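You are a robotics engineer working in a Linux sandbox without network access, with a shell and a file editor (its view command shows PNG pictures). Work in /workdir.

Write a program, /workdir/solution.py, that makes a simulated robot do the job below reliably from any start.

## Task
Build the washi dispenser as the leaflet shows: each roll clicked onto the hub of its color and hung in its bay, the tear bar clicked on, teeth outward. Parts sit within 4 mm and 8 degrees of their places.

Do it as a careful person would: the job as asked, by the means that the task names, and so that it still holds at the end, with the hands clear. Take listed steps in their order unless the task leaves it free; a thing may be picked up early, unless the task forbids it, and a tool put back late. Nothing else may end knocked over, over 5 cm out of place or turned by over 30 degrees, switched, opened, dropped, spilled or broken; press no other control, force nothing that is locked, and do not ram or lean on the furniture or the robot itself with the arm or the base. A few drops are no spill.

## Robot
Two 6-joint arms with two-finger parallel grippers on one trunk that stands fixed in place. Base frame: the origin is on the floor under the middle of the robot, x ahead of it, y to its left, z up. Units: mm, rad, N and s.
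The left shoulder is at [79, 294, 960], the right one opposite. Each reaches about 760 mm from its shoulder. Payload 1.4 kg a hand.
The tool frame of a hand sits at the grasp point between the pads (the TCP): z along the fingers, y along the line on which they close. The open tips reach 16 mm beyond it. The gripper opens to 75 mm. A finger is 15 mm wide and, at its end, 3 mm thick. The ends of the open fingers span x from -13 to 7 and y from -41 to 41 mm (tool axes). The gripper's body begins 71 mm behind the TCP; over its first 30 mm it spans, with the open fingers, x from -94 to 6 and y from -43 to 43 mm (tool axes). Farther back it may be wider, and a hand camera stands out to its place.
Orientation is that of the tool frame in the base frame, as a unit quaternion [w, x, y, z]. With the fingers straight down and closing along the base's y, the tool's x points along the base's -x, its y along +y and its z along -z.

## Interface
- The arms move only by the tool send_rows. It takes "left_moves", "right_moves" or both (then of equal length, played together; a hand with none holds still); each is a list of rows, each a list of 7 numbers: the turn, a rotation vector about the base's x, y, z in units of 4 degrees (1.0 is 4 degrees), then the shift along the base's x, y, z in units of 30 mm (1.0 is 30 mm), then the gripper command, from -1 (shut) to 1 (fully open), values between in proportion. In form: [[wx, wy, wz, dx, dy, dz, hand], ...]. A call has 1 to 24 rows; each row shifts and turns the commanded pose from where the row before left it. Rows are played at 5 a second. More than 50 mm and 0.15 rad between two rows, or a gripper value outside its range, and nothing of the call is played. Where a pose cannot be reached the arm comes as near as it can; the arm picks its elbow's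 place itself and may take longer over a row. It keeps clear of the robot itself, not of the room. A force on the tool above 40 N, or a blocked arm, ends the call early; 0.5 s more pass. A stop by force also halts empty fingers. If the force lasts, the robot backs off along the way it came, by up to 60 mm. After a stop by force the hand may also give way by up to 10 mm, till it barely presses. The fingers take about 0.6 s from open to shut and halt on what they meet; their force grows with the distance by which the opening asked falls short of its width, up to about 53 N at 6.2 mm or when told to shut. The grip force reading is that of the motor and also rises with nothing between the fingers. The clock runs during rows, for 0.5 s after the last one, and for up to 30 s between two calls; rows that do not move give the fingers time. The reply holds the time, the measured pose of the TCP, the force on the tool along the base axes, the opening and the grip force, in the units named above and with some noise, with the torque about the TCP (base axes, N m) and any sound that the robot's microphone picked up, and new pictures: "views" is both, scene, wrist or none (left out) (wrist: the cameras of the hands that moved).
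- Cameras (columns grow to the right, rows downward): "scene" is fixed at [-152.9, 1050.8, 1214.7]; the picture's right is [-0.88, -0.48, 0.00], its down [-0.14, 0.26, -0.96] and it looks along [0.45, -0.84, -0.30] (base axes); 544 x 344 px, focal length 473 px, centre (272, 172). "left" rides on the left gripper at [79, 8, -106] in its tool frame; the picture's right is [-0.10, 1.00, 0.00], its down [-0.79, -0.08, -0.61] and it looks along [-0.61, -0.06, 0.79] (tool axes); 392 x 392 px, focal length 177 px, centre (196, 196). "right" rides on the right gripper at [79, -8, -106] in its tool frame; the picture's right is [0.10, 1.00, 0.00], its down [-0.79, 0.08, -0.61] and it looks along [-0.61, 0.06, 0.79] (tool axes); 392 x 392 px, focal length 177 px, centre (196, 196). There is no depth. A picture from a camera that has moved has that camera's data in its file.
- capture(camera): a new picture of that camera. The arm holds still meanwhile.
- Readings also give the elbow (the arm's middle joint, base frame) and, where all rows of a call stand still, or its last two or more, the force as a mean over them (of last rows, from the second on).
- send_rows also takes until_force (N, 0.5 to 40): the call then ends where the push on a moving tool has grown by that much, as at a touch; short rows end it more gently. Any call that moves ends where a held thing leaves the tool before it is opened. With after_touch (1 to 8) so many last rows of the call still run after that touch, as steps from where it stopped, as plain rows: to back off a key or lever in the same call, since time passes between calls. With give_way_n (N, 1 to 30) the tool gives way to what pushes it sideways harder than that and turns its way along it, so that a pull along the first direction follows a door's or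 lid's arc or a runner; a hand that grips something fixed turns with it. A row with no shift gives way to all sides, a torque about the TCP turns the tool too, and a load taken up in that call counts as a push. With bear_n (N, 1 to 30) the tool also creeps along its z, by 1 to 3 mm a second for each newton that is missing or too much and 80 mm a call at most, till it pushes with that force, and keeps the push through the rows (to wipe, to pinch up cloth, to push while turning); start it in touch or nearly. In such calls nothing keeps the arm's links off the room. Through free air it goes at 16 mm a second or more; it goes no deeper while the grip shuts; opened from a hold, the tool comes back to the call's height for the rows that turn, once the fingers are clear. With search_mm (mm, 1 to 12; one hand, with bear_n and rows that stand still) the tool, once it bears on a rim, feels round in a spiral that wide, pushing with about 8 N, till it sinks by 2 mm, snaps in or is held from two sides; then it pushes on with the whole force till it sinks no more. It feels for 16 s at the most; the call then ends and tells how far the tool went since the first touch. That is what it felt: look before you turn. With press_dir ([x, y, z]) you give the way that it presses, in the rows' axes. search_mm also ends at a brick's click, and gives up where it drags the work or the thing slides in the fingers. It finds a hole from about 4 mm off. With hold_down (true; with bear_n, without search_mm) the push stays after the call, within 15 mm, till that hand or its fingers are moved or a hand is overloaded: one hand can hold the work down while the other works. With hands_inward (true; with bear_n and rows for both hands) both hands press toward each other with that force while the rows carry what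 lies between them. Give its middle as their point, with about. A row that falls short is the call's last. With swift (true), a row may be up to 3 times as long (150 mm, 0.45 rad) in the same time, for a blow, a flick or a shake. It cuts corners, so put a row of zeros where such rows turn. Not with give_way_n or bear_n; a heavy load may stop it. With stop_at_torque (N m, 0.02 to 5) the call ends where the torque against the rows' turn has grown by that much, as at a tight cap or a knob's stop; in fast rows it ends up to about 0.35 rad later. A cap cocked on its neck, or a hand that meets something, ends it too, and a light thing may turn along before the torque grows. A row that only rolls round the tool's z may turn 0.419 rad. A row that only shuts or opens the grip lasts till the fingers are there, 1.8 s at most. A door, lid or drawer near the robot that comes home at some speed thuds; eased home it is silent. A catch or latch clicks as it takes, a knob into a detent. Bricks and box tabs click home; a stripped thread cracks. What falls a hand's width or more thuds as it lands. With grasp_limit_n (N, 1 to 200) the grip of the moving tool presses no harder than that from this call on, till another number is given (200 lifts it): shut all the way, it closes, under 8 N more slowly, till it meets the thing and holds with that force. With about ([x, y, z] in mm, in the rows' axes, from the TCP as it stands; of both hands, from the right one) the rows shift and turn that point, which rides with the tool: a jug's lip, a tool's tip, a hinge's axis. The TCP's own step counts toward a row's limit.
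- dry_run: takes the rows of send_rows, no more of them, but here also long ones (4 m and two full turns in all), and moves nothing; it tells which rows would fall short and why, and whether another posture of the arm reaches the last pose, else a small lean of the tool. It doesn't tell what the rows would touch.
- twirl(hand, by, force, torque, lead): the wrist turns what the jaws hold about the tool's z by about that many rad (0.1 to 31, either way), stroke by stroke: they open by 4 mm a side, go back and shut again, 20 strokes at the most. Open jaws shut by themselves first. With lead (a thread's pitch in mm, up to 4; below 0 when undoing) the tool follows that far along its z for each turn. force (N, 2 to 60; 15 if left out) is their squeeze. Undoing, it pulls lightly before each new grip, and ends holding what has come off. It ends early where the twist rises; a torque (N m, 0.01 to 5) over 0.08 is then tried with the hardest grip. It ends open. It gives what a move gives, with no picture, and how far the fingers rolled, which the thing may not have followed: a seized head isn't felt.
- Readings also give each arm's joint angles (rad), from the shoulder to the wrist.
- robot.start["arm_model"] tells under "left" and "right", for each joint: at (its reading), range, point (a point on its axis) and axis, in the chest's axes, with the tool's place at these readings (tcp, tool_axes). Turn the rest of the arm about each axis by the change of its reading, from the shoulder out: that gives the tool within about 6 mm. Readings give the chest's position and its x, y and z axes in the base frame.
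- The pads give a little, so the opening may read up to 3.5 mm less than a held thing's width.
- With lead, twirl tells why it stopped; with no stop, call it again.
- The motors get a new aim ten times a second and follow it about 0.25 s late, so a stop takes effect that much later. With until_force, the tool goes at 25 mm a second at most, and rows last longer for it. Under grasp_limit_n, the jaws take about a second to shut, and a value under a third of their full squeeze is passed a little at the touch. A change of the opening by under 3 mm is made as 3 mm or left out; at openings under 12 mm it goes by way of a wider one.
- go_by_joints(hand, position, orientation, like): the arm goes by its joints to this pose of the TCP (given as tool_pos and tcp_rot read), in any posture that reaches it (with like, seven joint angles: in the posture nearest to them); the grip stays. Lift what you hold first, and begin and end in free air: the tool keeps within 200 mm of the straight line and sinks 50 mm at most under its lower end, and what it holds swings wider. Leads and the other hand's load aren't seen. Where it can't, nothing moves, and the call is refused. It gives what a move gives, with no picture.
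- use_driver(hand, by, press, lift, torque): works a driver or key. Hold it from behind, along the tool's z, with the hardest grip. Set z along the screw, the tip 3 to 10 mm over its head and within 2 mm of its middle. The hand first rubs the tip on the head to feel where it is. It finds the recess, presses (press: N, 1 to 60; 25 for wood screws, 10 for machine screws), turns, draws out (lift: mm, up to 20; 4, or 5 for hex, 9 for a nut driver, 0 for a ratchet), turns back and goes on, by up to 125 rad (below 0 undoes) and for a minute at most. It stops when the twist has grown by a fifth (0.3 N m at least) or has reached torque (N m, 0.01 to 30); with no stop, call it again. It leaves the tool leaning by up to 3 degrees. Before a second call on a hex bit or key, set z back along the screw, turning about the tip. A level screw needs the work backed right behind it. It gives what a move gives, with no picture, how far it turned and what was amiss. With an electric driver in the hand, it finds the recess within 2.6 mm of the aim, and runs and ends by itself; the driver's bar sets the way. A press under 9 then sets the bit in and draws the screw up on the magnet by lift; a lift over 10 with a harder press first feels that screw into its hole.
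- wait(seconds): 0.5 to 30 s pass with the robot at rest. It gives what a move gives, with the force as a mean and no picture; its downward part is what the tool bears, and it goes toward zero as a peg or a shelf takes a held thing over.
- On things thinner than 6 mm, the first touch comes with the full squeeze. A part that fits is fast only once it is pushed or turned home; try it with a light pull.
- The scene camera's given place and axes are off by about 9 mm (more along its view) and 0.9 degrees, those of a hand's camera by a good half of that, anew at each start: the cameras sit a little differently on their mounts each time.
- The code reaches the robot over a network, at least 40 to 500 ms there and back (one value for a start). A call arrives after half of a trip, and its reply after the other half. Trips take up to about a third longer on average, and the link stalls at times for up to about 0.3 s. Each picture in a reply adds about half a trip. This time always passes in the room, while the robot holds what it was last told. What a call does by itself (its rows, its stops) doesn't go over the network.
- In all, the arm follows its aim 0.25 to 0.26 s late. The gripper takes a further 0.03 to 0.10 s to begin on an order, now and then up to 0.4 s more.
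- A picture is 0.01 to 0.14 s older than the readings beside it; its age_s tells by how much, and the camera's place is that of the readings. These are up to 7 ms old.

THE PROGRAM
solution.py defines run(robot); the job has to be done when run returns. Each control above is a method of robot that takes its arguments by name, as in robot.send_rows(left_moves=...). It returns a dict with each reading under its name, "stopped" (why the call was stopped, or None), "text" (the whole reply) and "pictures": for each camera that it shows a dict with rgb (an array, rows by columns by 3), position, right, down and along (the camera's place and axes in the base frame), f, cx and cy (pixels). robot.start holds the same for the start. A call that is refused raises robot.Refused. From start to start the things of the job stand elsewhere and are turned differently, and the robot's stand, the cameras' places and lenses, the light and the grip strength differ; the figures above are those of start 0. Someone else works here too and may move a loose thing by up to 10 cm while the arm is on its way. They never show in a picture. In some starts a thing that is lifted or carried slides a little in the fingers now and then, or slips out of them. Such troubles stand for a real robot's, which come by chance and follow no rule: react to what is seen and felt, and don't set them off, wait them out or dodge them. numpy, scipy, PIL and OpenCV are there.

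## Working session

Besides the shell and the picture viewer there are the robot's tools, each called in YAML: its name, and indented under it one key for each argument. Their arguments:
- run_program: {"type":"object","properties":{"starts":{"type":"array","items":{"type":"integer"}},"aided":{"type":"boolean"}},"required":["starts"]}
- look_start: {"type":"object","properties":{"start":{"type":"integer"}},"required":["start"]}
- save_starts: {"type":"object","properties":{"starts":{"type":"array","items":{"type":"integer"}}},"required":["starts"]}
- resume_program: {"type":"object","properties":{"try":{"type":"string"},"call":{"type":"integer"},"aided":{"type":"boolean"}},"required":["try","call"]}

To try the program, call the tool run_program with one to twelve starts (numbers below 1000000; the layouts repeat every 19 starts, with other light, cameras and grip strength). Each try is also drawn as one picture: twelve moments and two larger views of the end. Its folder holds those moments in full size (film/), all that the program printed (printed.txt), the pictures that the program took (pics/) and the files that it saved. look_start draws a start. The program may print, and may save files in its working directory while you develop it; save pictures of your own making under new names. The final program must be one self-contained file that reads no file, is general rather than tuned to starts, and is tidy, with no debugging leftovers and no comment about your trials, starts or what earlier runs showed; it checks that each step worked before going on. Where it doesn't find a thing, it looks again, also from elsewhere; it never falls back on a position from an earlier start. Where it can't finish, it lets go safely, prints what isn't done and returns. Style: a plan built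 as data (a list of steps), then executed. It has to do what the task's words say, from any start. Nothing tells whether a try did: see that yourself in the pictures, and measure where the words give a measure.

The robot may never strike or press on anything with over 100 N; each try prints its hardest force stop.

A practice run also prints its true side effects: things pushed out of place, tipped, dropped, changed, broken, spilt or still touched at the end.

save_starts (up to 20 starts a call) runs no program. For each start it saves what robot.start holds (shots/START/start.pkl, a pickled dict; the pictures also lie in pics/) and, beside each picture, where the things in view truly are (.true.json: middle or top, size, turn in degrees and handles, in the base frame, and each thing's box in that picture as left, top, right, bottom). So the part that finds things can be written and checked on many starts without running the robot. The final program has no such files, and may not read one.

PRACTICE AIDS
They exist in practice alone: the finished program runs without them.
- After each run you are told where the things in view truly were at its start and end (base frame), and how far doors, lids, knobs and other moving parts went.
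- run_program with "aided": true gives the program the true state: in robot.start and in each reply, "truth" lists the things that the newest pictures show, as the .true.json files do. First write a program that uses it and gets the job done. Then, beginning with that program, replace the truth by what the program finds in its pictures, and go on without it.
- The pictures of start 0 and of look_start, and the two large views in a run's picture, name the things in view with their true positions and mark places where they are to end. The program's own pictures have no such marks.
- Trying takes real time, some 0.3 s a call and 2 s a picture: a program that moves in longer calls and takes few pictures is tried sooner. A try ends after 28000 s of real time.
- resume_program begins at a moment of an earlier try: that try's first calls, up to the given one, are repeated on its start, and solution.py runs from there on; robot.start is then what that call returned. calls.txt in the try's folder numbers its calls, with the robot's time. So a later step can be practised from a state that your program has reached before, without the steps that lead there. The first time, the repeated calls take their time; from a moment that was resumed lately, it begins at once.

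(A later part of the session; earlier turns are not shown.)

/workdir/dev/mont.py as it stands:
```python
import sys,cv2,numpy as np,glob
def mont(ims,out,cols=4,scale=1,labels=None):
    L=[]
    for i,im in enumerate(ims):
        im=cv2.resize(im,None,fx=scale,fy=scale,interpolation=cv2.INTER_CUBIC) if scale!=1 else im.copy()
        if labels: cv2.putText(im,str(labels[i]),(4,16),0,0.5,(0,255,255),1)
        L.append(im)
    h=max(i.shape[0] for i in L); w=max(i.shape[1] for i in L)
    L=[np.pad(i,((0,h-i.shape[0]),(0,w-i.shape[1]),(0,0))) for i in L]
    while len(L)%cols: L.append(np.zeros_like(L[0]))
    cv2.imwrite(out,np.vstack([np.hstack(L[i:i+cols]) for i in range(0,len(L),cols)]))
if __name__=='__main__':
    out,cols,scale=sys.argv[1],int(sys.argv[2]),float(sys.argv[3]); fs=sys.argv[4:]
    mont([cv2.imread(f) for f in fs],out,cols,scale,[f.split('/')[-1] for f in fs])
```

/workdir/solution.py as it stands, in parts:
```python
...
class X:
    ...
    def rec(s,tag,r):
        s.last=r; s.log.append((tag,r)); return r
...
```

View /workdir/tmp/a.png

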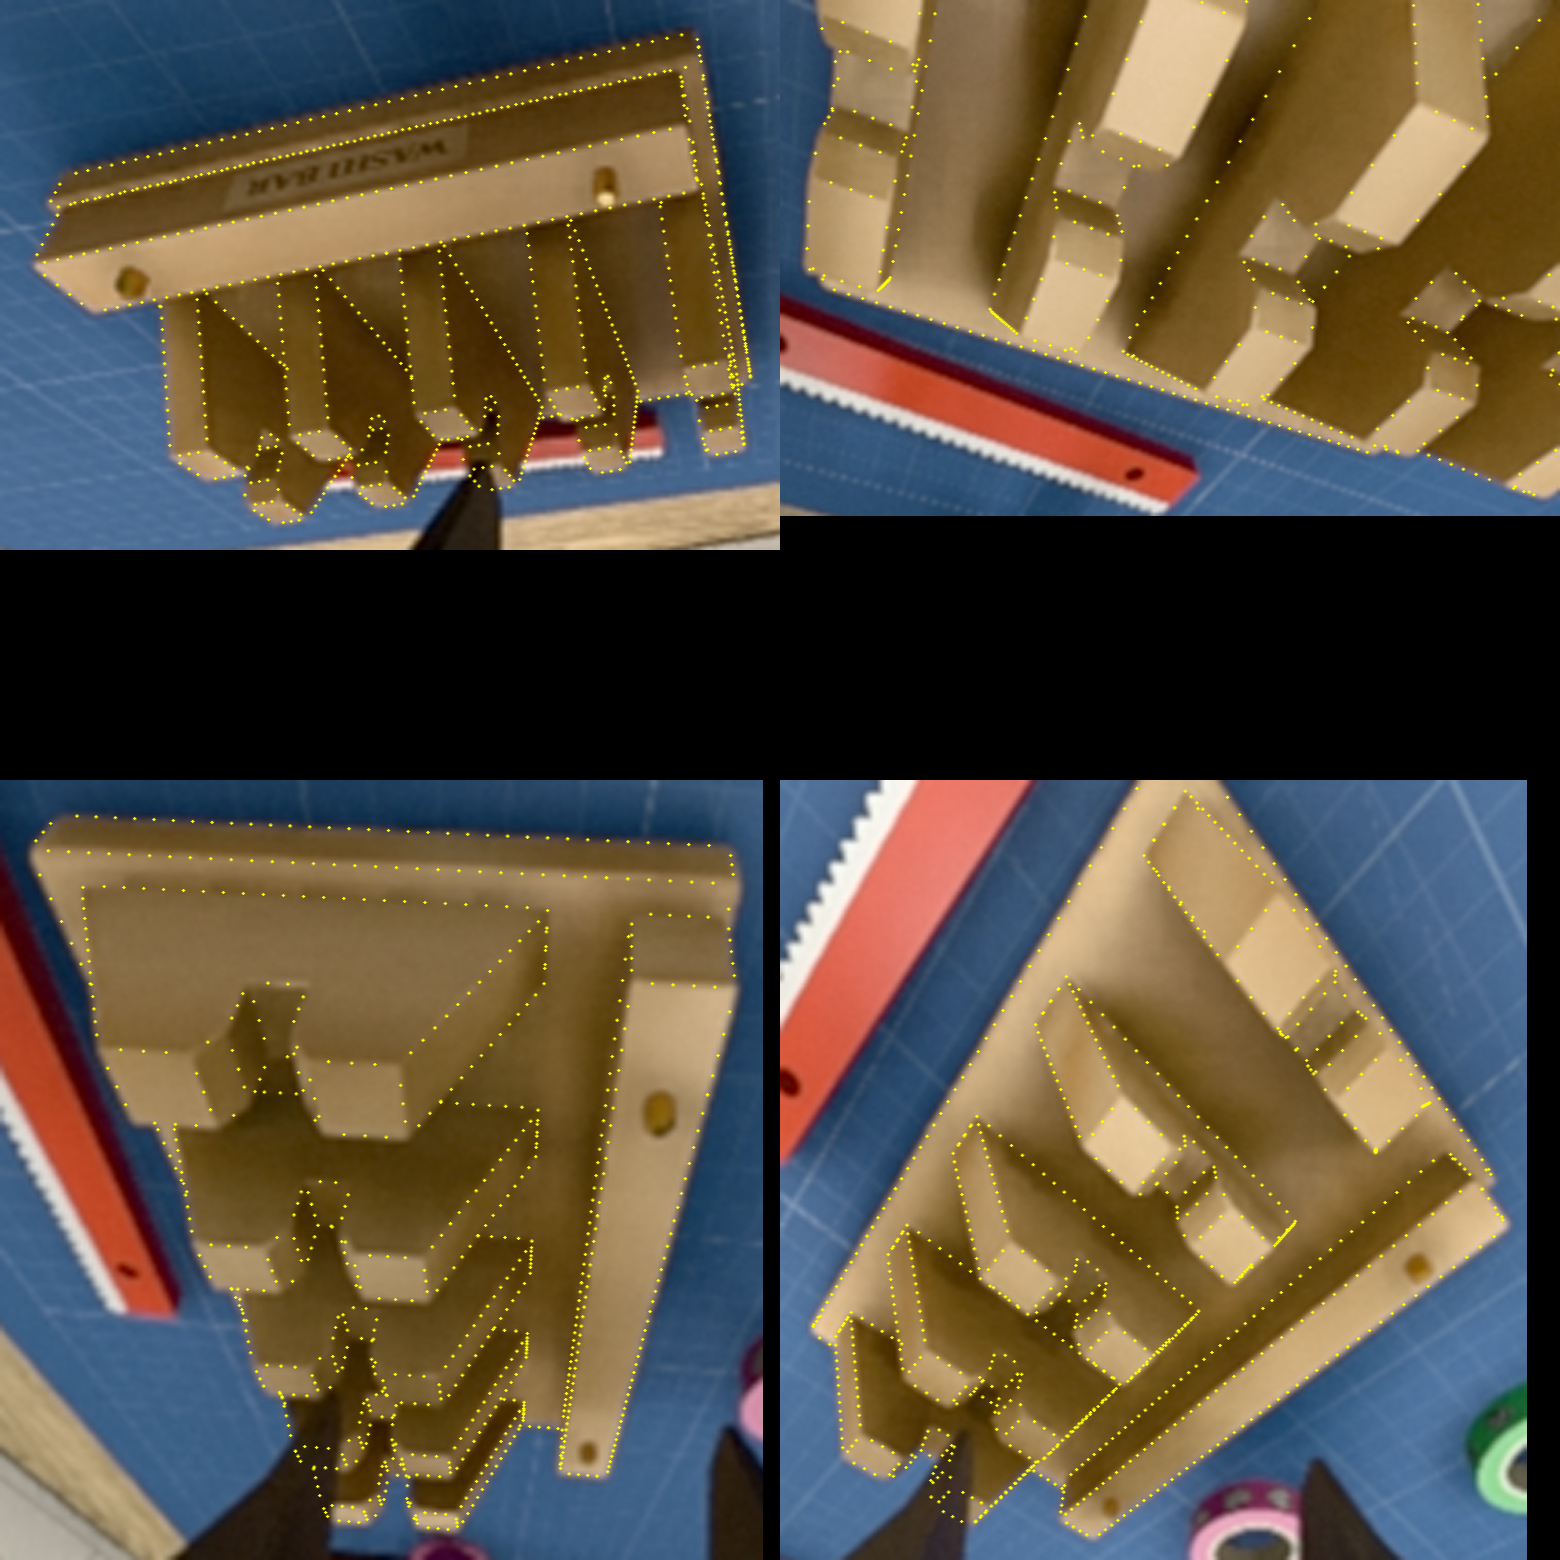

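```bash
mkdir -p /workdir/src; cd /workdir; cat > src/10_math.py <<'EOF'
import itertools
from collections import namedtuple

import cv2
import numpy as np
from scipy.optimize import least_squares
from scipy.spatial import ConvexHull
from scipy.spatial.transform import Rotation
from scipy.ndimage import gaussian_filter1d

X, Y, Z = np.eye(3)
inv = np.linalg.inv
norm = np.linalg.norm


class Trouble(Exception):
    """A step did not work out; the caller looks again and retries or gives up."""


# ---------------------------------------------------------------- poses

def unit(v):
    return v / (norm(v, axis=-1, keepdims=True) + 1e-12)


def turn(v):
    """Rotation matrices of rotation vectors."""
    v = np.asarray(v, float)
    return cv2.Rodrigues(v)[0] if v.ndim == 1 else Rotation.from_rotvec(v).as_matrix()


def turn_of(R):
    return Rotation.from_matrix(R).as_rotvec()


def about(axis, degrees):
    return turn(axis * np.radians(degrees))


def pose(R=None, p=None):
    T = np.eye(4)
    if R is not None:
        T[:3, :3] = R
    if p is not None:
        T[:3, 3] = p
    return T


def apply(T, P):
    return np.asarray(P, float) @ T[:3, :3].T + T[:3, 3]


def shifted(T, d):
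    return pose(T[:3, :3], T[:3, 3] + d)


def nudged(T, d):
    """T shifted by d[:3] and turned about its own origin by d[3:], both in world axes."""
    return pose(turn(d[3:]) @ T[:3, :3], T[:3, 3] + d[:3])


def gap(T, T0):
    """The nudge that takes T0 to T."""
    return np.r_[T[:3, 3] - T0[:3, 3], turn_of(T[:3, :3] @ T0[:3, :3].T)]


def spread(mm, degrees):
    return np.array([mm] * 3 + [np.radians(degrees)] * 3)


def angle_about(axis, a, b):
    """Signed angle from a to b as seen along the axis."""
    along = (a * axis).sum(-1) * (b * axis).sum(-1)
    return np.arctan2((np.cross(a, b) * axis).sum(-1), (a * b).sum(-1) - along)


def heading(v):
    return np.degrees(np.arctan2(v[1], v[0]))


def wrap(degrees):
    return (degrees + 180) % 360 - 180


def aim(yaw, lean=0.0, side=0.0):
    """Hand orientation: camera behind the heading yaw, fingers leaning ahead by lean."""
    return about(Z, yaw) @ about(Y, -lean) @ about(X, side) @ np.diag([-1.0, 1.0, -1.0])


def with_axis(axis, p):
    """A pose at p whose z is the given axis."""
    axis = unit(np.asarray(axis, float))
    x = unit(np.cross(Y if abs(axis[1]) < 0.9 else X, axis))
    return pose(np.c_[x, np.cross(axis, x), axis], p)


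# ---------------------------------------------------------------- kinematics

class Chain:
    """One arm's six joints in the base frame, as the robot describes them."""

    JOINTS = [0, 1, 3, 4, 5, 6]

    def __init__(self, start, side):
        model = start["arm_model"][side]
        chest = pose(np.array(start["chest axes"]).T, start["chest position"])
        self.at = np.array(model["at"])[self.JOINTS]
        self.limits = np.array(model["range"])[self.JOINTS]
        self.points = apply(chest, np.array(model["point"])[self.JOINTS])
        self.axes = unit(np.array(model["axis"])[self.JOINTS] @ chest[:3, :3].T)
        R = turn(turn_of(chest[:3, :3] @ np.array(model["tool_axes"]).T))
        self.tool = pose(R, apply(chest, model["tcp"]))
        p, a = self.points, self.axes
        self.wrist = p[5] + a[5] * ((p[4] - p[5]) @ a[5])

    def forward(self, q):
        """The tool's pose, and the joints' points and axes."""
        T, points, axes = np.eye(4), [], []
        for p, a, angle in zip(self.points, self.axes, q - self.at):
            points.append(T[:3, :3] @ p + T[:3, 3])
            axes.append(T[:3, :3] @ a)
            R = turn(a * angle)
            T = T @ pose(R, p - R @ p)
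        return T @ self.tool, np.array(points), np.array(axes)

    def inverse(self, T):
        """Joint angles for a stack of poses, and how far each is from any limit (rad)."""
        p, a = self.points, self.axes
        n = a[1]

        def spin(axis, angle, v):
            return np.einsum("nij,nj->ni", turn(axis * angle[:, None]), v + np.zeros((len(T), 3)))

        D = T @ inv(self.tool)
        wrist = D[:, :3, :3] @ self.wrist + D[:, :3, 3] - p[0]
        t0 = angle_about(a[0], self.wrist - p[0], wrist)
        wrist = spin(a[0], -t0, wrist) + p[0]
        roll_axis = spin(a[0], -t0, D[:, :3, :3] @ a[5])
        pitch = angle_about(n, np.cross(n, a[5]), np.cross(n, roll_axis))
        t4 = angle_about(a[4], a[5], spin(n, -pitch, roll_axis))
        rest = spin(a[4], -t4, spin(n, -pitch, spin(a[0], -t0, D[:, :3, :3] @ a[4])))
        t5 = angle_about(a[5], a[4], rest)
        reach = wrist + spin(n, pitch, p[3] - self.wrist) - p[1]
        upper, fore = p[2] - p[1], p[3] - p[2]
        cos = ((reach ** 2).sum(1) - upper @ upper - fore @ fore) / (2 * norm(upper) * norm(fore))
        bend = angle_about(n, upper, fore)
        t2 = np.sign(bend) * np.arccos(np.clip(cos, -1, 1)) - bend
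        t1 = angle_about(n, upper + spin(n, t2, fore), reach)
        turns = np.c_[t0, t1, t2 * (a[2] @ n), (pitch - t1 - t2) * (a[3] @ n), t4, t5]
        middle = self.limits.mean(1)
        q = (self.at + turns - middle + np.pi) % (2 * np.pi) - np.pi + middle
        room = np.minimum(q - self.limits[:, 0], self.limits[:, 1] - q).min(1)
        stretch = np.arccos(np.clip(cos, -1, 1)) - 0.3 - np.maximum(cos - 1, 0)
        return q, np.minimum(room, stretch)

    def weight_torques(self, q):
        """Rough gravity torque on each joint (N m); the joints sag in proportion."""
        T, p, a = self.forward(q)
        centres = np.array([(p[1] + p[2]) / 2, (p[2] + p[3]) / 2, p[4], p[5], apply(T, [-40, 0, -90])])
        load = np.array([1.2, 1.0, 0.4, 0.4, 0.7]) * 9.81e-3 * np.triu(np.ones((6, 6)))[:, 1:]
        lever = load @ centres - load.sum(1)[:, None] * p
        return a[:, 1] * lever[:, 0] - a[:, 0] * lever[:, 1]
EOF
cat > src/20_picture.py <<'EOF'


# ---------------------------------------------------------------- pictures and the mat

MAT = np.array([170.0, 340.0])       # half sizes; the world frame is the middle of the mat's top
GRID = np.array([150.0, 320.0])      # half sizes of the printed grid
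MAT_HEIGHT = 748.0


def read_at(image, uv, how=cv2.INTER_LINEAR):
    uv = np.asarray(uv, np.float32)
    flat = uv.reshape(-1, 2)
    rows = np.pad(flat, ((0, -len(flat) % 512 + 512), (0, 0))).reshape(-1, 512, 2)
    out = cv2.remap(image, rows, None, how, borderMode=cv2.BORDER_REPLICATE)
    return out.reshape(-1, *image.shape[2:])[:len(flat)].reshape(uv.shape[:-1] + image.shape[2:])


def camera_reading(data):
    R = np.array([data["right"], data["down"], data["along"]]).T
    return pose(turn(turn_of(R)), data["position"])


class Picture:
    """A camera picture with the camera's pose T in the world frame."""

    def __init__(self, data, T):
        self.rgb = np.ascontiguousarray(data["rgb"], np.uint8)
        self.f, self.c = data["f"], np.array([data["cx"], data["cy"]]) - 0.5
        self.size = np.array(self.rgb.shape[1::-1])
        self.T, self.located = T, False
        self.light = (self.rgb.astype(np.float32) / 255) ** 2.2
        self.soft = cv2.GaussianBlur(self.rgb.astype(np.float32), (0, 0), 0.7)
        r, g, b = np.moveaxis(self.soft, 2, 0)
        self.blue = (b - r > 0.15 * (b + r + 10)) & (g > 1.15 * r) & (b > 1.05 * g)

    @property
    def eye(self):
        return self.T[:3, 3]

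    def project(self, P):
        Q = (np.asarray(P, float) - self.eye) @ self.T[:3, :3]
        return Q[..., :2] / np.maximum(Q[..., 2:], 1.0) * self.f + self.c

    def rays(self, uv):
        d = (np.asarray(uv, float) - self.c) / self.f
        return np.concatenate([d, np.ones(d.shape[:-1] + (1,))], -1) @ self.T[:3, :3].T

    def on_plane(self, uv, z=0.0):
        d = self.rays(uv)
        return self.eye + d * (z - self.eye[2]) / np.minimum(d[..., 2:], -1e-3)

    def inside(self, uv, border=3):
        return ((uv > border) & (uv < self.size - 1 - border)).all(-1)

    def pixels(self):
        return np.dstack(np.meshgrid(np.arange(self.size[0]), np.arange(self.size[1])))

    def homography(self, T):
        K = np.array([[self.f, 0, self.c[0]], [0, self.f, self.c[1]], [0, 0, 1]])
        return K @ inv(T)[:3][:, [0, 1, 3]]


class MatFinder:
    """Finds a picture's camera pose from the mat's outline and its printed grid.

    A mark is a pixel known to lie on the line where one world axis has a given value."""

    def __init__(self, pic):
        self.pic = pic
        self.pure = cv2.erode(pic.blue.astype(np.uint8), np.ones((5, 5))).astype(np.float32)
        level = np.log(pic.rgb.sum(2, dtype=np.float32) + 30)
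        mean = cv2.GaussianBlur(level * self.pure, (0, 0), 2.5)
        mean /= cv2.GaussianBlur(self.pure, (0, 0), 2.5) + 1e-4
        self.ridges = np.clip(level - mean, -0.1, 0.15) * self.pure

    def outline(self, margin):
        """Pixels, with normals, where the blue area's hull meets the table."""
        pic = self.pic
        near = (np.abs(pic.on_plane(pic.pixels())[..., :2]) < MAT + margin).all(2)
        mask = cv2.morphologyEx((pic.blue & near).astype(np.uint8), cv2.MORPH_OPEN, np.ones((3, 3)))
        found = cv2.findContours(mask, cv2.RETR_EXTERNAL, cv2.CHAIN_APPROX_NONE)[0]
        found = [c for c in found if cv2.contourArea(c) > 300]
        if not found:
            return np.zeros((0, 2)), np.zeros((0, 2))
        hull = cv2.convexHull(np.vstack(found))
        P = np.vstack(found)[::2, 0].astype(float)
        P = P[[cv2.pointPolygonTest(hull, (u, v), True) < 2 for u, v in P]]
        warmth = pic.soft[..., 0] - pic.soft[..., 2]
        smooth = cv2.GaussianBlur(warmth, (0, 0), 1.5)
        N = unit(read_at(np.dstack([cv2.Sobel(smooth, -1, 1, 0), cv2.Sobel(smooth, -1, 0, 1)]), P))
        Q = P[:, None] + np.arange(-2.5, 3.51, 0.25)[:, None] * N[:, None]
        profile = read_at(warmth, Q)
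        half = (profile[:, :1] + profile[:, -1:]) / 2
        offset = 0.25 * np.clip((half - profile) / 4 + 0.5, 0, 1).sum(1) - 2.3
        keep = pic.inside(Q, 1).all(1) & (profile[:, -1] > 15)
        return (P + offset[:, None] * N)[keep], N[keep]

    def outline_marks(self, P, N, sigma):
        W = self.pic.on_plane(P)
        along = self.pic.on_plane(P + N[:, ::-1] * [-1, 1]) - W
        axis = (np.abs(along[:, 0]) > np.abs(along[:, 1])).astype(int)
        return np.c_[P, axis, np.sign(W[np.arange(len(W)), axis]) * MAT[axis], np.full(len(P), sigma)]

    def grid_marks(self, period, length):
        """One mark for each stretch of each grid line, from the picture seen from straight above."""
        pic, half = self.pic, GRID + 10
        H = pic.homography(pic.T) @ np.array([[0.5, 0, -half[0]], [0, 0.5, -half[1]], [0, 0, 1]])
        coords = [np.arange(-h, h, 0.5) for h in half]
        size = (len(coords[0]), len(coords[1]))
        seen = H[2, 0] * np.arange(size[0]) + H[2, 1] * np.arange(size[1])[:, None] + H[2, 2] > 20
        seen &= (np.abs(coords[0]) < GRID[0] + 5) & (np.abs(coords[1]) < GRID[1] + 5)[:, None]
        ridges, pure = (cv2.warpPerspective(im, H, size, flags=cv2.INTER_LINEAR | cv2.WARP_INVERSE_MAP) * seen
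                        for im in (self.ridges, self.pure))
        marks, n, reach = [], 2 * length, int(2 * min(0.45 * period, 9.5))
        for axis, lines in enumerate([np.arange(-GRID[0], GRID[0] + 1, period), np.arange(GRID[1], -GRID[1] - 1, -period)]):
            bands = size[1 - axis] // n
            value, weight = ((im.T if axis else im)[:bands * n].reshape(bands, n, -1) for im in (ridges, pure))
            total = weight.sum(1) + 1e-3
            middle = (weight * coords[1 - axis][:bands * n].reshape(bands, n, 1)).sum(1) / total
            column = (2 * (lines + half[axis])).astype(int)
            window = gaussian_filter1d(value.sum(1) / total, 1.2, axis=1)[:, column[:, None] + np.arange(-reach, reach + 1)]
            best = np.clip(window.argmax(2), 1, 2 * reach - 1)
            a, b, c = (np.take_along_axis(window, (best + o)[..., None], 2)[..., 0] for o in (-1, 0, 1))
            offset = 0.5 * (best - reach + 0.5 * (a - c) / np.minimum(a - 2 * b + c, -1e-9))
            band, line = np.nonzero((b > 0.012) & (b > a) & (b > c) & (total[:, column] > n / 2))
            W = np.zeros((len(band), 3))
            W[:, axis], W[:, 1 - axis] = lines[line] + offset[band, line], middle[band, column[line]]
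            sigma = np.clip(0.02 / b[band, line], 0.3, 2) * (1 if period == 10 else 2)
            marks.append(np.c_[pic.project(W), np.full(len(W), axis), lines[line], sigma])
        return np.vstack(marks)

    def misses(self, T, marks):
        H = inv(self.pic.homography(T))
        line = H[marks[:, 2].astype(int)] - marks[:, 3:4] * H[2]
        return ((line[:, :2] * marks[:, :2]).sum(1) + line[:, 2]) / norm(line[:, :2], axis=1)

    def settle(self, marks, guess, doubt, scale):
        """Moves the camera to fit the marks; returns the information matrix of its pose."""
        steps = spread(0.01, 0.005)
        for _ in range(3):
            T = self.pic.T
            r = self.misses(T, marks)
            J = np.array([self.misses(nudged(T, d), marks) - r for d in np.diag(steps)]).T / steps
            w = 1 / (1 + (r / scale) ** 2) ** 2 / marks[:, 4] ** 2
            info = J.T @ (J * w[:, None]) + np.diag(doubt ** -2)
            self.pic.T = nudged(T, -np.linalg.solve(info, J.T @ (w * r) + gap(T, guess) / doubt ** 2))
        return info

    def locate(self, doubt):
        """Refines the picture's pose from a guess that is good to about doubt; None if it can't."""
        guess, rough = self.pic.T, doubt[0] > 4
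        P, N = self.outline(70 if rough else 25)
        stages = [(50, 30, 6), (50, 30, 3), (50, 30, 1.5), (10, 20, 1), (10, 20, 0.6)]
        if rough and len(P):
            for scale in (40, 20, 10, 5, 2):
                self.settle(self.outline_marks(P, N, max(2, scale / 2)), guess, doubt, scale)
        for period, length, scale in stages:
            grid = self.grid_marks(period, length)
            info = self.settle(np.r_[grid, self.outline_marks(P, N, 2.0)], guess, doubt, scale)
        hits = np.abs(self.misses(self.pic.T, grid)) < 0.5
        plausible = (np.abs(gap(self.pic.T, guess)) < 4 * doubt).all()
        if hits.sum() < 40 or hits.mean() < 0.7 or not plausible:
            self.pic.T = guess
            return None
        self.pic.located = True
        return info


def rough_mat_place(start):
    """Where the mat's middle lies in the base frame, from the blue in the first pictures."""
    xs, ys = np.arange(100, 900, 5.0), np.arange(-750, 750, 5.0)
    W = np.dstack(np.meshgrid(xs, ys, indexing="ij") + (np.full((len(xs), len(ys)), MAT_HEIGHT),))
    votes = np.zeros(W.shape[:2], np.float32)
    for data in start["pictures"].values():
        pic = Picture(data, camera_reading(data))
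        wood = (pic.soft[..., 0] > 1.15 * pic.soft[..., 2]) & (pic.soft[..., 0] > 70)
        uv = pic.project(W)
        votes += read_at(pic.blue - 0.7 * wood.astype(np.float32), uv) * pic.inside(uv)
    score = cv2.blur(votes, (int(MAT[1] * 0.4), int(MAT[0] * 0.4)))
    return W[np.unravel_index(score.argmax(), score.shape)]
EOF
cat > src/40_arm.py <<'EOF'


# ---------------------------------------------------------------- an arm

FULL_OPENING = 75.0


class Arm:
    """One arm, moved in the world frame.

    The readings come from the motors, so each located picture refines a model of their error:
    joint offsets and sag, the camera's mount and the mat's place before the robot."""

    DOUBT = np.r_[[0.04] * 6, [1e-5, 0.004, 0.004, 0.01, 0.01, 1e-5], spread(4, 0.5),
                  [15, 15, 6, 0.003, 0.003, 0.04]]

    def __init__(self, robot, side, mat_place):
        self.robot, self.side = robot, side
        self.chain = Chain(robot.start, side)
        self.mat_place = pose(p=mat_place)
        self.reply = robot.start
        self.command = self.reading()
        self.opening = FULL_OPENING
        self.nominal_mount = inv(self.command) @ camera_reading(robot.start["pictures"][side])
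        self.mount = self.nominal_mount
        self.model, self.sightings = np.zeros(24), []
        self.last_fix = None

    # ---- what the arm knows of itself

    def reading(self):
        w, x, y, z = self.reply[self.side + "_tcp_rot"]
        return pose(Rotation.from_quat([x, y, z, w]).as_matrix(), self.reply[self.side + "_tool_pos"])

    @property
    def width(self):
        return self.reply[self.side + "_width"]

    @property
    def force(self):
        return np.array(self.reply.get(self.side + "_mean force", self.reply[self.side + "_wrist_force"]))

    def state(self, reading):
        q = self.chain.inverse(reading[None])[0][0]
        return q, self.chain.weight_torques(q), inv(self.chain.forward(q)[0]) @ reading

    def modelled_camera(self, state, m):
        q, torques, rest = state
        tool = self.chain.forward(q + m[:6] + m[6:12] * torques)[0] @ rest
        return inv(nudged(self.mat_place, m[18:])) @ tool @ self.nominal_mount @ nudged(np.eye(4), m[12:18])

    def camera_at(self, reading):
        T = self.modelled_camera(self.state(reading), self.model)
        if self.last_fix is None:
            return T
        away = norm(gap(reading, self.last_fix[0]) / spread(200, 50))
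        return nudged(T, self.last_fix[1] * np.exp(-away ** 2))

    def tool_at(self, reading):
        return self.camera_at(reading) @ inv(self.mount)

    @property
    def tool(self):
        return self.tool_at(self.reading())

    @property
    def to_base(self):
        return nudged(self.mat_place, self.model[18:])

    @property
    def shoulder(self):
        return apply(inv(self.to_base), self.chain.points[0])

    def reading_for(self, T):
        """What the readings say when the tool truly is at T."""
        reading = self.to_base @ T
        for _ in range(4):
            reading = reading @ inv(self.tool_at(reading)) @ T
        return reading

    def room(self, poses):
        """How far the joints stay from their limits at each of these tool poses (rad)."""
        q, room = self.chain.inverse(self.to_base @ np.asarray(poses))
        q = q - self.model[:6]
        return np.minimum(room, np.minimum(q - self.chain.limits[:, 0], self.chain.limits[:, 1] - q).min(1))

    def learn(self, reading, T, info):
        noise = inv(info) + np.diag(spread(0.8, 0.15) ** 2)
        self.sightings.append((self.state(reading), T, np.linalg.cholesky(inv(noise)).T))
        count = len(self.sightings)
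        if count < 12 or (count < 60 and count % 6 == 0):
            def misfit(m):
                seen = [weight @ gap(T, self.modelled_camera(s, m)) for s, T, weight in self.sightings]
                return np.concatenate(seen + [m / self.DOUBT])
            self.model = least_squares(misfit, self.model, x_scale=self.DOUBT, loss="soft_l1", f_scale=2, max_nfev=4).x
        self.last_fix = reading, gap(T, self.modelled_camera(self.state(reading), self.model))

    def look(self, data=None):
        """A picture from this hand, located on the mat if enough of that shows."""
        if data is None:
            self.reply = self.robot.capture(camera=self.side)
            data = self.reply["pictures"][self.side]
        reading = self.reading()
        pic = Picture(data, self.camera_at(reading))
        known = len(self.sightings)
        info = MatFinder(pic).locate(spread(2, 0.5) if known > 4 else spread(8, 2) if known else spread(15, 3))
        if info is not None:
            self.learn(reading, pic.T, info)
        pic.tool, pic.arm, pic.width = pic.T @ inv(self.mount), self, self.width
        return pic

    # ---- moving

    def rows_to(self, target, step=25.0):
        d = gap(target, self.command)
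        count = max(1, int(np.ceil(max(norm(d[:3]) / step, norm(d[3:]) / (0.005 * step)))))
        return [d / count] * count

    def send(self, steps, **options):
        """Plays nudges of the commanded pose; tells whether all of them were played."""
        grip = float(np.clip(2 * self.opening / FULL_OPENING - 1, -1, 1))
        for first in range(0, len(steps), 24):
            part = steps[first:first + 24]
            rows = [[*map(float, d[3:] / np.radians(4)), *map(float, d[:3] / 30), grip] for d in part]
            self.reply = self.robot.send_rows(**{self.side + "_moves": rows}, views="none", **options)
            if self.reply["stopped"] or any("out of reach" in key for key in self.reply):
                self.command = self.reading()
                return False
            for d in part:
                self.command = nudged(self.command, d)
        return True

    def go(self, T, step=25.0, rest=1, **options):
        return self.send(self.rows_to(self.reading_for(T), step) + [np.zeros(6)] * rest, **options)

    def grip(self, opening, rest=3, **options):
        self.opening = opening
        return self.send([np.zeros(6)] * rest, **options)
EOF
cat > dev/rec.py <<'EOF'


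# ---- development recorder
import pickle as _pk, traceback as _tb
np.set_printoptions(precision=2, suppress=True, linewidth=200)
_LOG = []
class _Rec:
    def __init__(s, r):
        s._r = r; s.start = r.start; s.Refused = r.Refused; _LOG.append(('start', {}, r.start))
    def __getattr__(s, name):
        f = getattr(s._r, name)
        def g(**kw):
            r = f(**kw); _LOG.append((name, kw, r)); return r
        return g
def note(tag, **kw): _LOG.append(('note:' + tag, kw, {}))
_look = Arm.look
def _look2(s, *a, **k):
    pic = _look(s, *a, **k); note('pic', side=s.side, T=pic.T, located=pic.located, mount=s.mount, reading=s.reading(), width=s.width, model=s.model, to_base=s.to_base); return pic
Arm.look = _look2
_run = run
def run(robot):
    try: _run(_Rec(robot))
    except Exception: print(_tb.format_exc())
    finally: _pk.dump(_LOG, open('log.pkl', 'wb'))
EOF
cat > tmp/t.py <<'EOF'
import pickle,time,json
for f in ['10_math','20_picture','40_arm']: exec(open(f'src/{f}.py').read())
np.set_printoptions(precision=2,suppress=True,linewidth=200)
class R: pass
for s in range(19):
    r=R(); r.start=pickle.load(open(f'shots/{s}/start.pkl','rb'))
    mp=rough_mat_place(r.start); out=[]
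    for side in ['left','right']:
        a=Arm(r,side,mp); t=time.time()
        q,room=a.chain.inverse(a.reading()[None]); e=np.abs(q[0]-np.array(r.start[side+'_joint angles'])[Chain.JOINTS]).max()
        qq=a.chain.at+np.random.uniform(-.5,.5,6); e2=np.abs(a.chain.inverse(a.chain.forward(qq)[0][None])[0][0]-qq).max()
        p=a.look(r.start['pictures'][side]); out+=[p.located,a.to_base[:3,3],'%.3f %.3f %.2f'%(e,e2,time.time()-t)]
    print(s,mp,*out)
EOF
python3 tmp/t.py
```

```text
0 [465.  85. 748.] True [466.84  71.43 746.08] 0.002 0.000 0.14 True [461.24  67.53 745.95] 0.002 0.000 0.14
1 [505. -55. 748.] True [500.84 -59.24 747.41] 0.001 0.000 0.12 True [512.56 -55.69 751.16] 0.001 0.000 0.13
2 [510. -30. 748.] True [514.95 -29.97 748.52] 0.002 0.000 0.12 False [510. -30. 748.] 0.002 0.000 0.09
3 [405. -45. 748.] True [415.01 -39.63 751.29] 0.003 0.000 0.13 True [414.83 -49.22 753.28] 0.002 0.000 0.12
4 [395. -65. 748.] True [393.23 -60.14 746.39] 0.001 0.000 0.11 True [403.66 -58.87 747.  ] 0.002 0.000 0.11
5 [410.  15. 748.] True [409.06  12.82 748.75] 0.001 0.000 0.11 True [416.04  16.3  749.71] 0.001 0.000 0.12
6 [ 415. -140.  748.] True [ 422.57 -153.7   749.97] 0.001 0.000 0.11 True [ 418.66 -144.94  748.62] 0.001 0.000 0.10
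7 [415.   5. 748.] True [421.89   3.4  747.33] 0.001 0.000 0.11 True [420.9    1.37 747.71] 0.001 0.000 0.11
8 [470. -45. 748.] True [460.86 -48.11 748.01] 0.002 0.000 0.13 True [460.74 -52.83 747.11] 0.002 0.000 0.11
9 [395.  10. 748.] True [414.11  -4.2  748.96] 0.001 0.000 0.12 True [408.41   4.02 748.26] 0.001 0.000 0.13
10 [460.  25. 748.] True [455.75  35.88 745.83] 0.002 0.000 0.12 True [460.36  34.01 747.02] 0.002 0.000 0.11
11 [465.  45. 748.] True [451.96  48.06 745.83] 0.001 0.000 0.11 True [451.27  48.03 746.89] 0.003 0.000 0.11
12 [410. -75. 748.] True [408.34 -71.49 748.82] 0.004 0.000 0.11 False [410. -75. 748.] 0.001 0.000 0.09
13 [410. -90. 748.] True [407.68 -81.83 749.43] 0.002 0.000 0.11 True [410.5  -94.47 747.98] 0.002 0.000 0.10
14 [ 390. -165.  748.] True [ 401.02 -171.16  749.63] 0.001 0.000 0.11 True [ 406.93 -177.76  749.94] 0.001 0.000 0.11
15 [ 465. -100.  748.] True [ 468.61 -109.17  748.65] 0.001 0.000 0.10 True [460.29 -99.31 748.96] 0.002 0.000 0.11
16 [390. -75. 748.] True [399.43 -67.12 748.64] 0.001 0.000 0.10 True [411.81 -51.02 749.98] 0.000 0.000 0.10
17 [420.   5. 748.] True [418.2    5.59 747.67] 0.002 0.000 0.11 True [421.57   9.61 748.44] 0.002 0.000 0.10
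18 [410. -15. 748.] True [406.93   4.92 745.13] 0.001 0.000 0.10 True [402.95  -5.84 748.53] 0.002 0.000 0.10
```

```bash
cd /workdir; cat > dev/e3.py <<'EOF'

def base(arm, R, p):  # pose given in the base frame -> world
    return inv(arm.to_base) @ pose(R, p)
def view_pose(arm, target, yaw, lean, dist, up=20):
    R = aim(yaw, lean); a = np.radians(37.6 - up)
    cam = np.array(target) - R @ np.array([-np.sin(a), 0, np.cos(a)]) * dist
    return pose(R, cam - R @ arm.mount[:3, 3])
def safe(arm, T, z=110):
    if arm.room([T])[0] < 0.03: print('no room', T[:3, 3]); return False
    c = arm.tool
    if c[2, 3] < z: arm.go(shifted(c, Z * (z - c[2, 3])), rest=0)
    if T[2, 3] < z: arm.go(shifted(T, Z * (z - T[2, 3])), rest=0)
    ok = arm.go(T, rest=3)
    if not ok: print('FAILED', arm.reply['stopped'], [v for k, v in arm.reply.items() if 'out of reach' in k])
    return ok
def calib(arm):
    s = 1 if arm.side == 'left' else -1
    arm.look(arm.robot.start['pictures'][arm.side])
    for p, yaw, lean in [((380, 220 * s, 930), -10 * s, 0), ((470, 150 * s, 900), -50 * s, 10), ((400, 150*s, 860), 20 * s, 15), ((330, 180 * s, 880), -70 * s, -10), ((450, 200 * s, 870), 0, 25)]:
        arm.go(base(arm, aim(yaw, lean), p), rest=3); T0 = arm.camera_at(arm.reading()); pic = arm.look()
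        print(arm.side, pic.located, gap(pic.T, T0) / spread(1, 1))
def truth(arm, name, r=None):
    for t in (r or arm.robot.start)['truth']:
        if t['name'] == name: return t
def run(robot):
    mp = rough_mat_place(robot.start)
    L, R = Arm(robot, 'left', mp), Arm(robot, 'right', mp)
    M = truth(L, 'blue work mat'); Mi = inv(pose(about(Z, M['yaw'] + 90), M['centre'][:2] + [748]))
    def tw(name): return apply(Mi, truth(L, name)['centre'])
    c = robot.start['pictures']['scene']; print(c['position'], c['along'])
    hd = heading(c['along'])
    for yaw, lean, side, op in [(hd + 90, 0, 0, 75), (hd + 90, 0, 0, 0), (hd, 0, 0, 75), (hd, 0, 0, 20), (hd + 135, 0, 0, 44)]:
        L.opening = op
        p = c['position'] + 290 * c['along'] + [0, 0, -60]
        T = base(L, aim(yaw, lean, side), p); print(p, L.room([T]))
        L.go(T, rest=5); r = robot.capture(camera='scene'); print(L.reading()[:3, 3], L.width)
    L.opening = 75
    calib(L)
    for name in ['green hub']:
        for yaw, lean, d, up in [(0, 0, 150, 30), (-40, 20, 110, 38), (30, 15, 105, 40), (-80, 30, 90, 35), (-20, 35, 85, 30), (-60, 38, 100, 22)]:
            T = view_pose(L, tw(name) + [0, 0, 0], yaw, lean, d, up); print(T[:3, 3], (T @ L.mount)[:3, 3])
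            if T[2, 3] < 52: T[2, 3] = 52
            if safe(L, T): print(L.look().located)
    for yaw, lean in [(-20, 10), (-70, 15), (20, 15)]:
        T = view_pose(L, tw('hub holder'), yaw, lean, 150, 25); T[2, 3] = max(T[2, 3], 55)
        if safe(L, T): print(L.look().located)
    # small steps
    T = pose(aim(-20, 15), [-20, 120, 60]); safe(L, T); p0 = L.look(); r0 = L.reading(); c0 = L.command
    for ax in range(3):
        for st in [.5, .5, .5, .5, -.5, -.5, -.5, -.5, -1, -1, 2]:
            L.send([np.r_[np.eye(3)[ax] * st, 0, 0, 0], np.zeros(6)]); pic = L.look()
            print('step', ax, st, 'cmd', gap(L.command, c0)[:3], 'read', gap(L.reading(), r0) / spread(1, 1), 'true', gap(pic.tool, p0.tool) / spread(1, 1), L.force)
    safe(L, base(L, aim(0, 0), [330, 330, 930]))
    calib(R)
    for name, views in [('purple washi roll', [(0, 0, 150, 30), (-40, 20, 110, 38), (30, 15, 105, 40), (80, 30, 90, 35)]), ('tear bar', [(0, 15, 130, 35), (60, 20, 130, 35), (-70, 20, 130, 35), (0, 30, 90, 35), (85, 30, 110, 30)])]:
        for yaw, lean, d, up in views:
            T = view_pose(R, tw(name), yaw, lean, d, up); T[2, 3] = max(T[2, 3], 45)
            if safe(R, T): print(R.look().located)
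    safe(R, pose(aim(0, 10), [0, -250, 100]))
    for op in [75, 60, 44, 30, 20, 14, 0]:
        R.grip(op, rest=5); R.look(); print(op, R.width)
EOF
cat src/10_math.py src/20_picture.py src/40_arm.py dev/e3.py dev/rec.py > solution.py
```

```text
(no output)
```

run_program:
  starts: [6]
  aided: true

```text
start 6: the program ran to its end; ended at 25 s after 12 calls; force stops 0; side effects: none; picture: runs/005_start6/film.png
truly, at the start (base frame, mm): dispenser stand middle [425.0, -120.0, 774.0], turned -81.0 degrees; pink hub middle [477.0, 162.0, 762.0], turned 114.0 degrees; yellow hub middle [408.0, 159.0, 762.0], turned 4.0 degrees; green hub middle [331.0, 88.0, 762.0], turned 178.0 degrees; purple hub middle [374.0, 26.0, 763.0], turned -153.0 degrees; pink washi roll middle [322.0, -248.0, 755.0], turned 151.0 degrees; yellow washi roll middle [361.0, -454.0, 755.0], turned 12.0 degrees; green washi roll middle [298.0, -459.0, 755.0], turned 180.0 degrees; purple washi roll middle [408.0, -286.0, 755.0], turned 41.0 degrees; tear bar middle [522.0, -361.0, 752.0], turned 88.0 degrees; hub holder middle [454.0, 46.0, 752.0], turned -90.0 degrees; blue work mat middle [413.0, -159.0, 744.0], turned -90.0 degrees; mounting board middle [400.0, -830.0, 901.0], turned -90.0 degrees
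truly, at the end (base frame, mm): dispenser stand middle [425.0, -120.0, 774.0], turned -81.0 degrees; pink hub middle [477.0, 162.0, 762.0], turned 114.0 degrees; yellow hub middle [408.0, 159.0, 762.0], turned 4.0 degrees; green hub middle [331.0, 88.0, 762.0], turned 178.0 degrees; purple hub middle [374.0, 26.0, 763.0], turned -153.0 degrees; pink washi roll middle [322.0, -248.0, 755.0], turned 151.0 degrees; yellow washi roll middle [361.0, -454.0, 755.0], turned 12.0 degrees; green washi roll middle [298.0, -459.0, 755.0], turned 180.0 degrees; purple washi roll middle [408.0, -286.0, 755.0], turned 41.0 degrees; tear bar middle [522.0, -361.0, 752.0], turned 88.0 degrees; hub holder middle [454.0, 46.0, 752.0], turned -90.0 degrees; mounting board middle [400.0, -830.0, 901.0], turned -90.0 degrees; blue work mat middle [413.0, -159.0, 744.0], turned -90.0 degrees
[ 158.6  629.5 1109.6] [ 0.29 -0.91 -0.29]
[241.83 364.5  966.2 ] [0.27]
[240.1 366.4 965.2] 75.0
[241.83 364.5  966.2 ] [0.27]
[240.5 366.3 965.2] 0.0
[241.83 364.5  966.2 ] [0.23]
[241.5 365.7 965.7] 75.0
[241.83 364.5  966.2 ] [0.23]
[241.1 365.7 965.6] 20.2
[241.83 364.5  966.2 ] [0.26]
[241.8 365.9 964.9] 44.2
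Traceback (most recent call last):
  File "solution.py", line 563, in run
    try: _run(_Rec(robot))
         ~~~~^^^^^^^^^^^^^
  File "solution.py", line 518, in run
    calib(L)
    ~~~~~^^^
  File "solution.py", line 500, in calib
    arm.go(base(arm, aim(yaw, lean), p), rest=3); T0 = arm.camera_at(arm.reading()); pic = arm.look()
                                                                                           ~~~~~~~~^^
  File "solution.py", line 559, in _look2
    pic = _look(s, *a, **k); note('pic', side=s.side, T=pic.T, located=pic.located, mount=s.mount, reading=s.reading(), width=s.width, model=s.model, to_base=s.to_base); return pic
  File "solution.py", line 445, in look
    reading = self.reading()
  File "solution.py", line 374, in reading
    w, x, y, z = self.reply[self.side + "_tcp_rot"]
                 ~~~~~~~~~~^^^^^^^^^^^^^^^^^^^^^^^^
KeyError: 'left_tcp_rot'
```

```bash
cd /workdir; python3 - <<'EOF'
import re
s=open('src/40_arm.py').read()
s=s.replace('''        self.reply = robot.start
        self.command = self.reading()
''','''        self.take(robot.start)
        self.command = self.reading
''')
s=s.replace('''    def reading(self):
        w, x, y, z = self.reply[self.side + "_tcp_rot"]
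        return pose(Rotation.from_quat([x, y, z, w]).as_matrix(), self.reply[self.side + "_tool_pos"])
''','''    def take(self, reply):
        self.reply = reply
        w, x, y, z = reply[self.side + "_tcp_rot"]
        self.reading = pose(Rotation.from_quat([x, y, z, w]).as_matrix(), reply[self.side + "_tool_pos"])
''')
s=s.replace('''            self.reply = self.robot.capture(camera=self.side)
            data = self.reply["pictures"][self.side]
        reading = self.reading()
''','''            data = self.robot.capture(camera=self.side)["pictures"][self.side]
        self.reading = reading = camera_reading(data) @ inv(self.nominal_mount)
''')
s=s.replace('self.reply = self.robot.send_rows(**{self.side + "_moves": rows}, views="none", **options)','self.take(self.robot.send_rows(**{self.side + "_moves": rows}, views="none", **options))')
s=s.replace('self.reading()','self.reading')
open('src/40_arm.py','w').write(s)
for f in ['dev/e3.py','dev/rec.py']:
    s=open(f).read().replace('.reading()','.reading'); 
    if 'e3' in f:
        a=s.index("    for yaw, lean, side, op in"); b=s.index("    L.opening = 75"); s=s[:a]+s[b:]
    open(f,'w').write(s)
EOF
cat src/10_math.py src/20_picture.py src/40_arm.py dev/e3.py dev/rec.py > solution.py
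python3 - <<'EOF'
import sys; sys.path.insert(0,'/workdir/dev')
from mont import *
import pickle
for f in ['10_math','20_picture','40_arm']: exec(open(f'/workdir/src/{f}.py').read())
log=pickle.load(open('/workdir/runs/005_start6/log.pkl','rb'))
ims=[]
for n,kw,r in log:
    if 'left_tcp_rot' in r: last=r
    if n=='capture' and kw['camera']=='scene':
        d=r['pictures']['scene']; pic=Picture(d,camera_reading(d))
        w,x,y,z=last['left_tcp_rot']; T=pose(Rotation.from_quat([x,y,z,w]).as_matrix(),last['left_tool_pos'])
        # rectify to the tool's xz plane (side views) or yz plane
        v=T[:3,:3].T@d['along']; side=abs(v[1])>0.5
        a,b=np.meshgrid(np.arange(-120,120,1/3),np.arange(-150,40,1/3))
        wd=last['left_width']/2
        P=np.dstack([a,a*0-np.sign(v[1])*wd,b]) if side else np.dstack([a*0,a,b])
        im=read_at(pic.rgb,pic.project(apply(T,P)),cv2.INTER_CUBIC)
        im=(255*(im[:,:,::-1]/255.)**0.5).astype(np.uint8)
        for k in range(0,720,60): im[::4,k]=(0,255,255)
        for k in range(30,570,60): im[k,::4]=(0,255,255)
        cv2.circle(im,(360,450),3,(0,0,255),-1)
        ims.append(im)
mont(ims[:4],'/workdir/tmp/a.png',2,1)
EOF
```

```text
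(no output)
```

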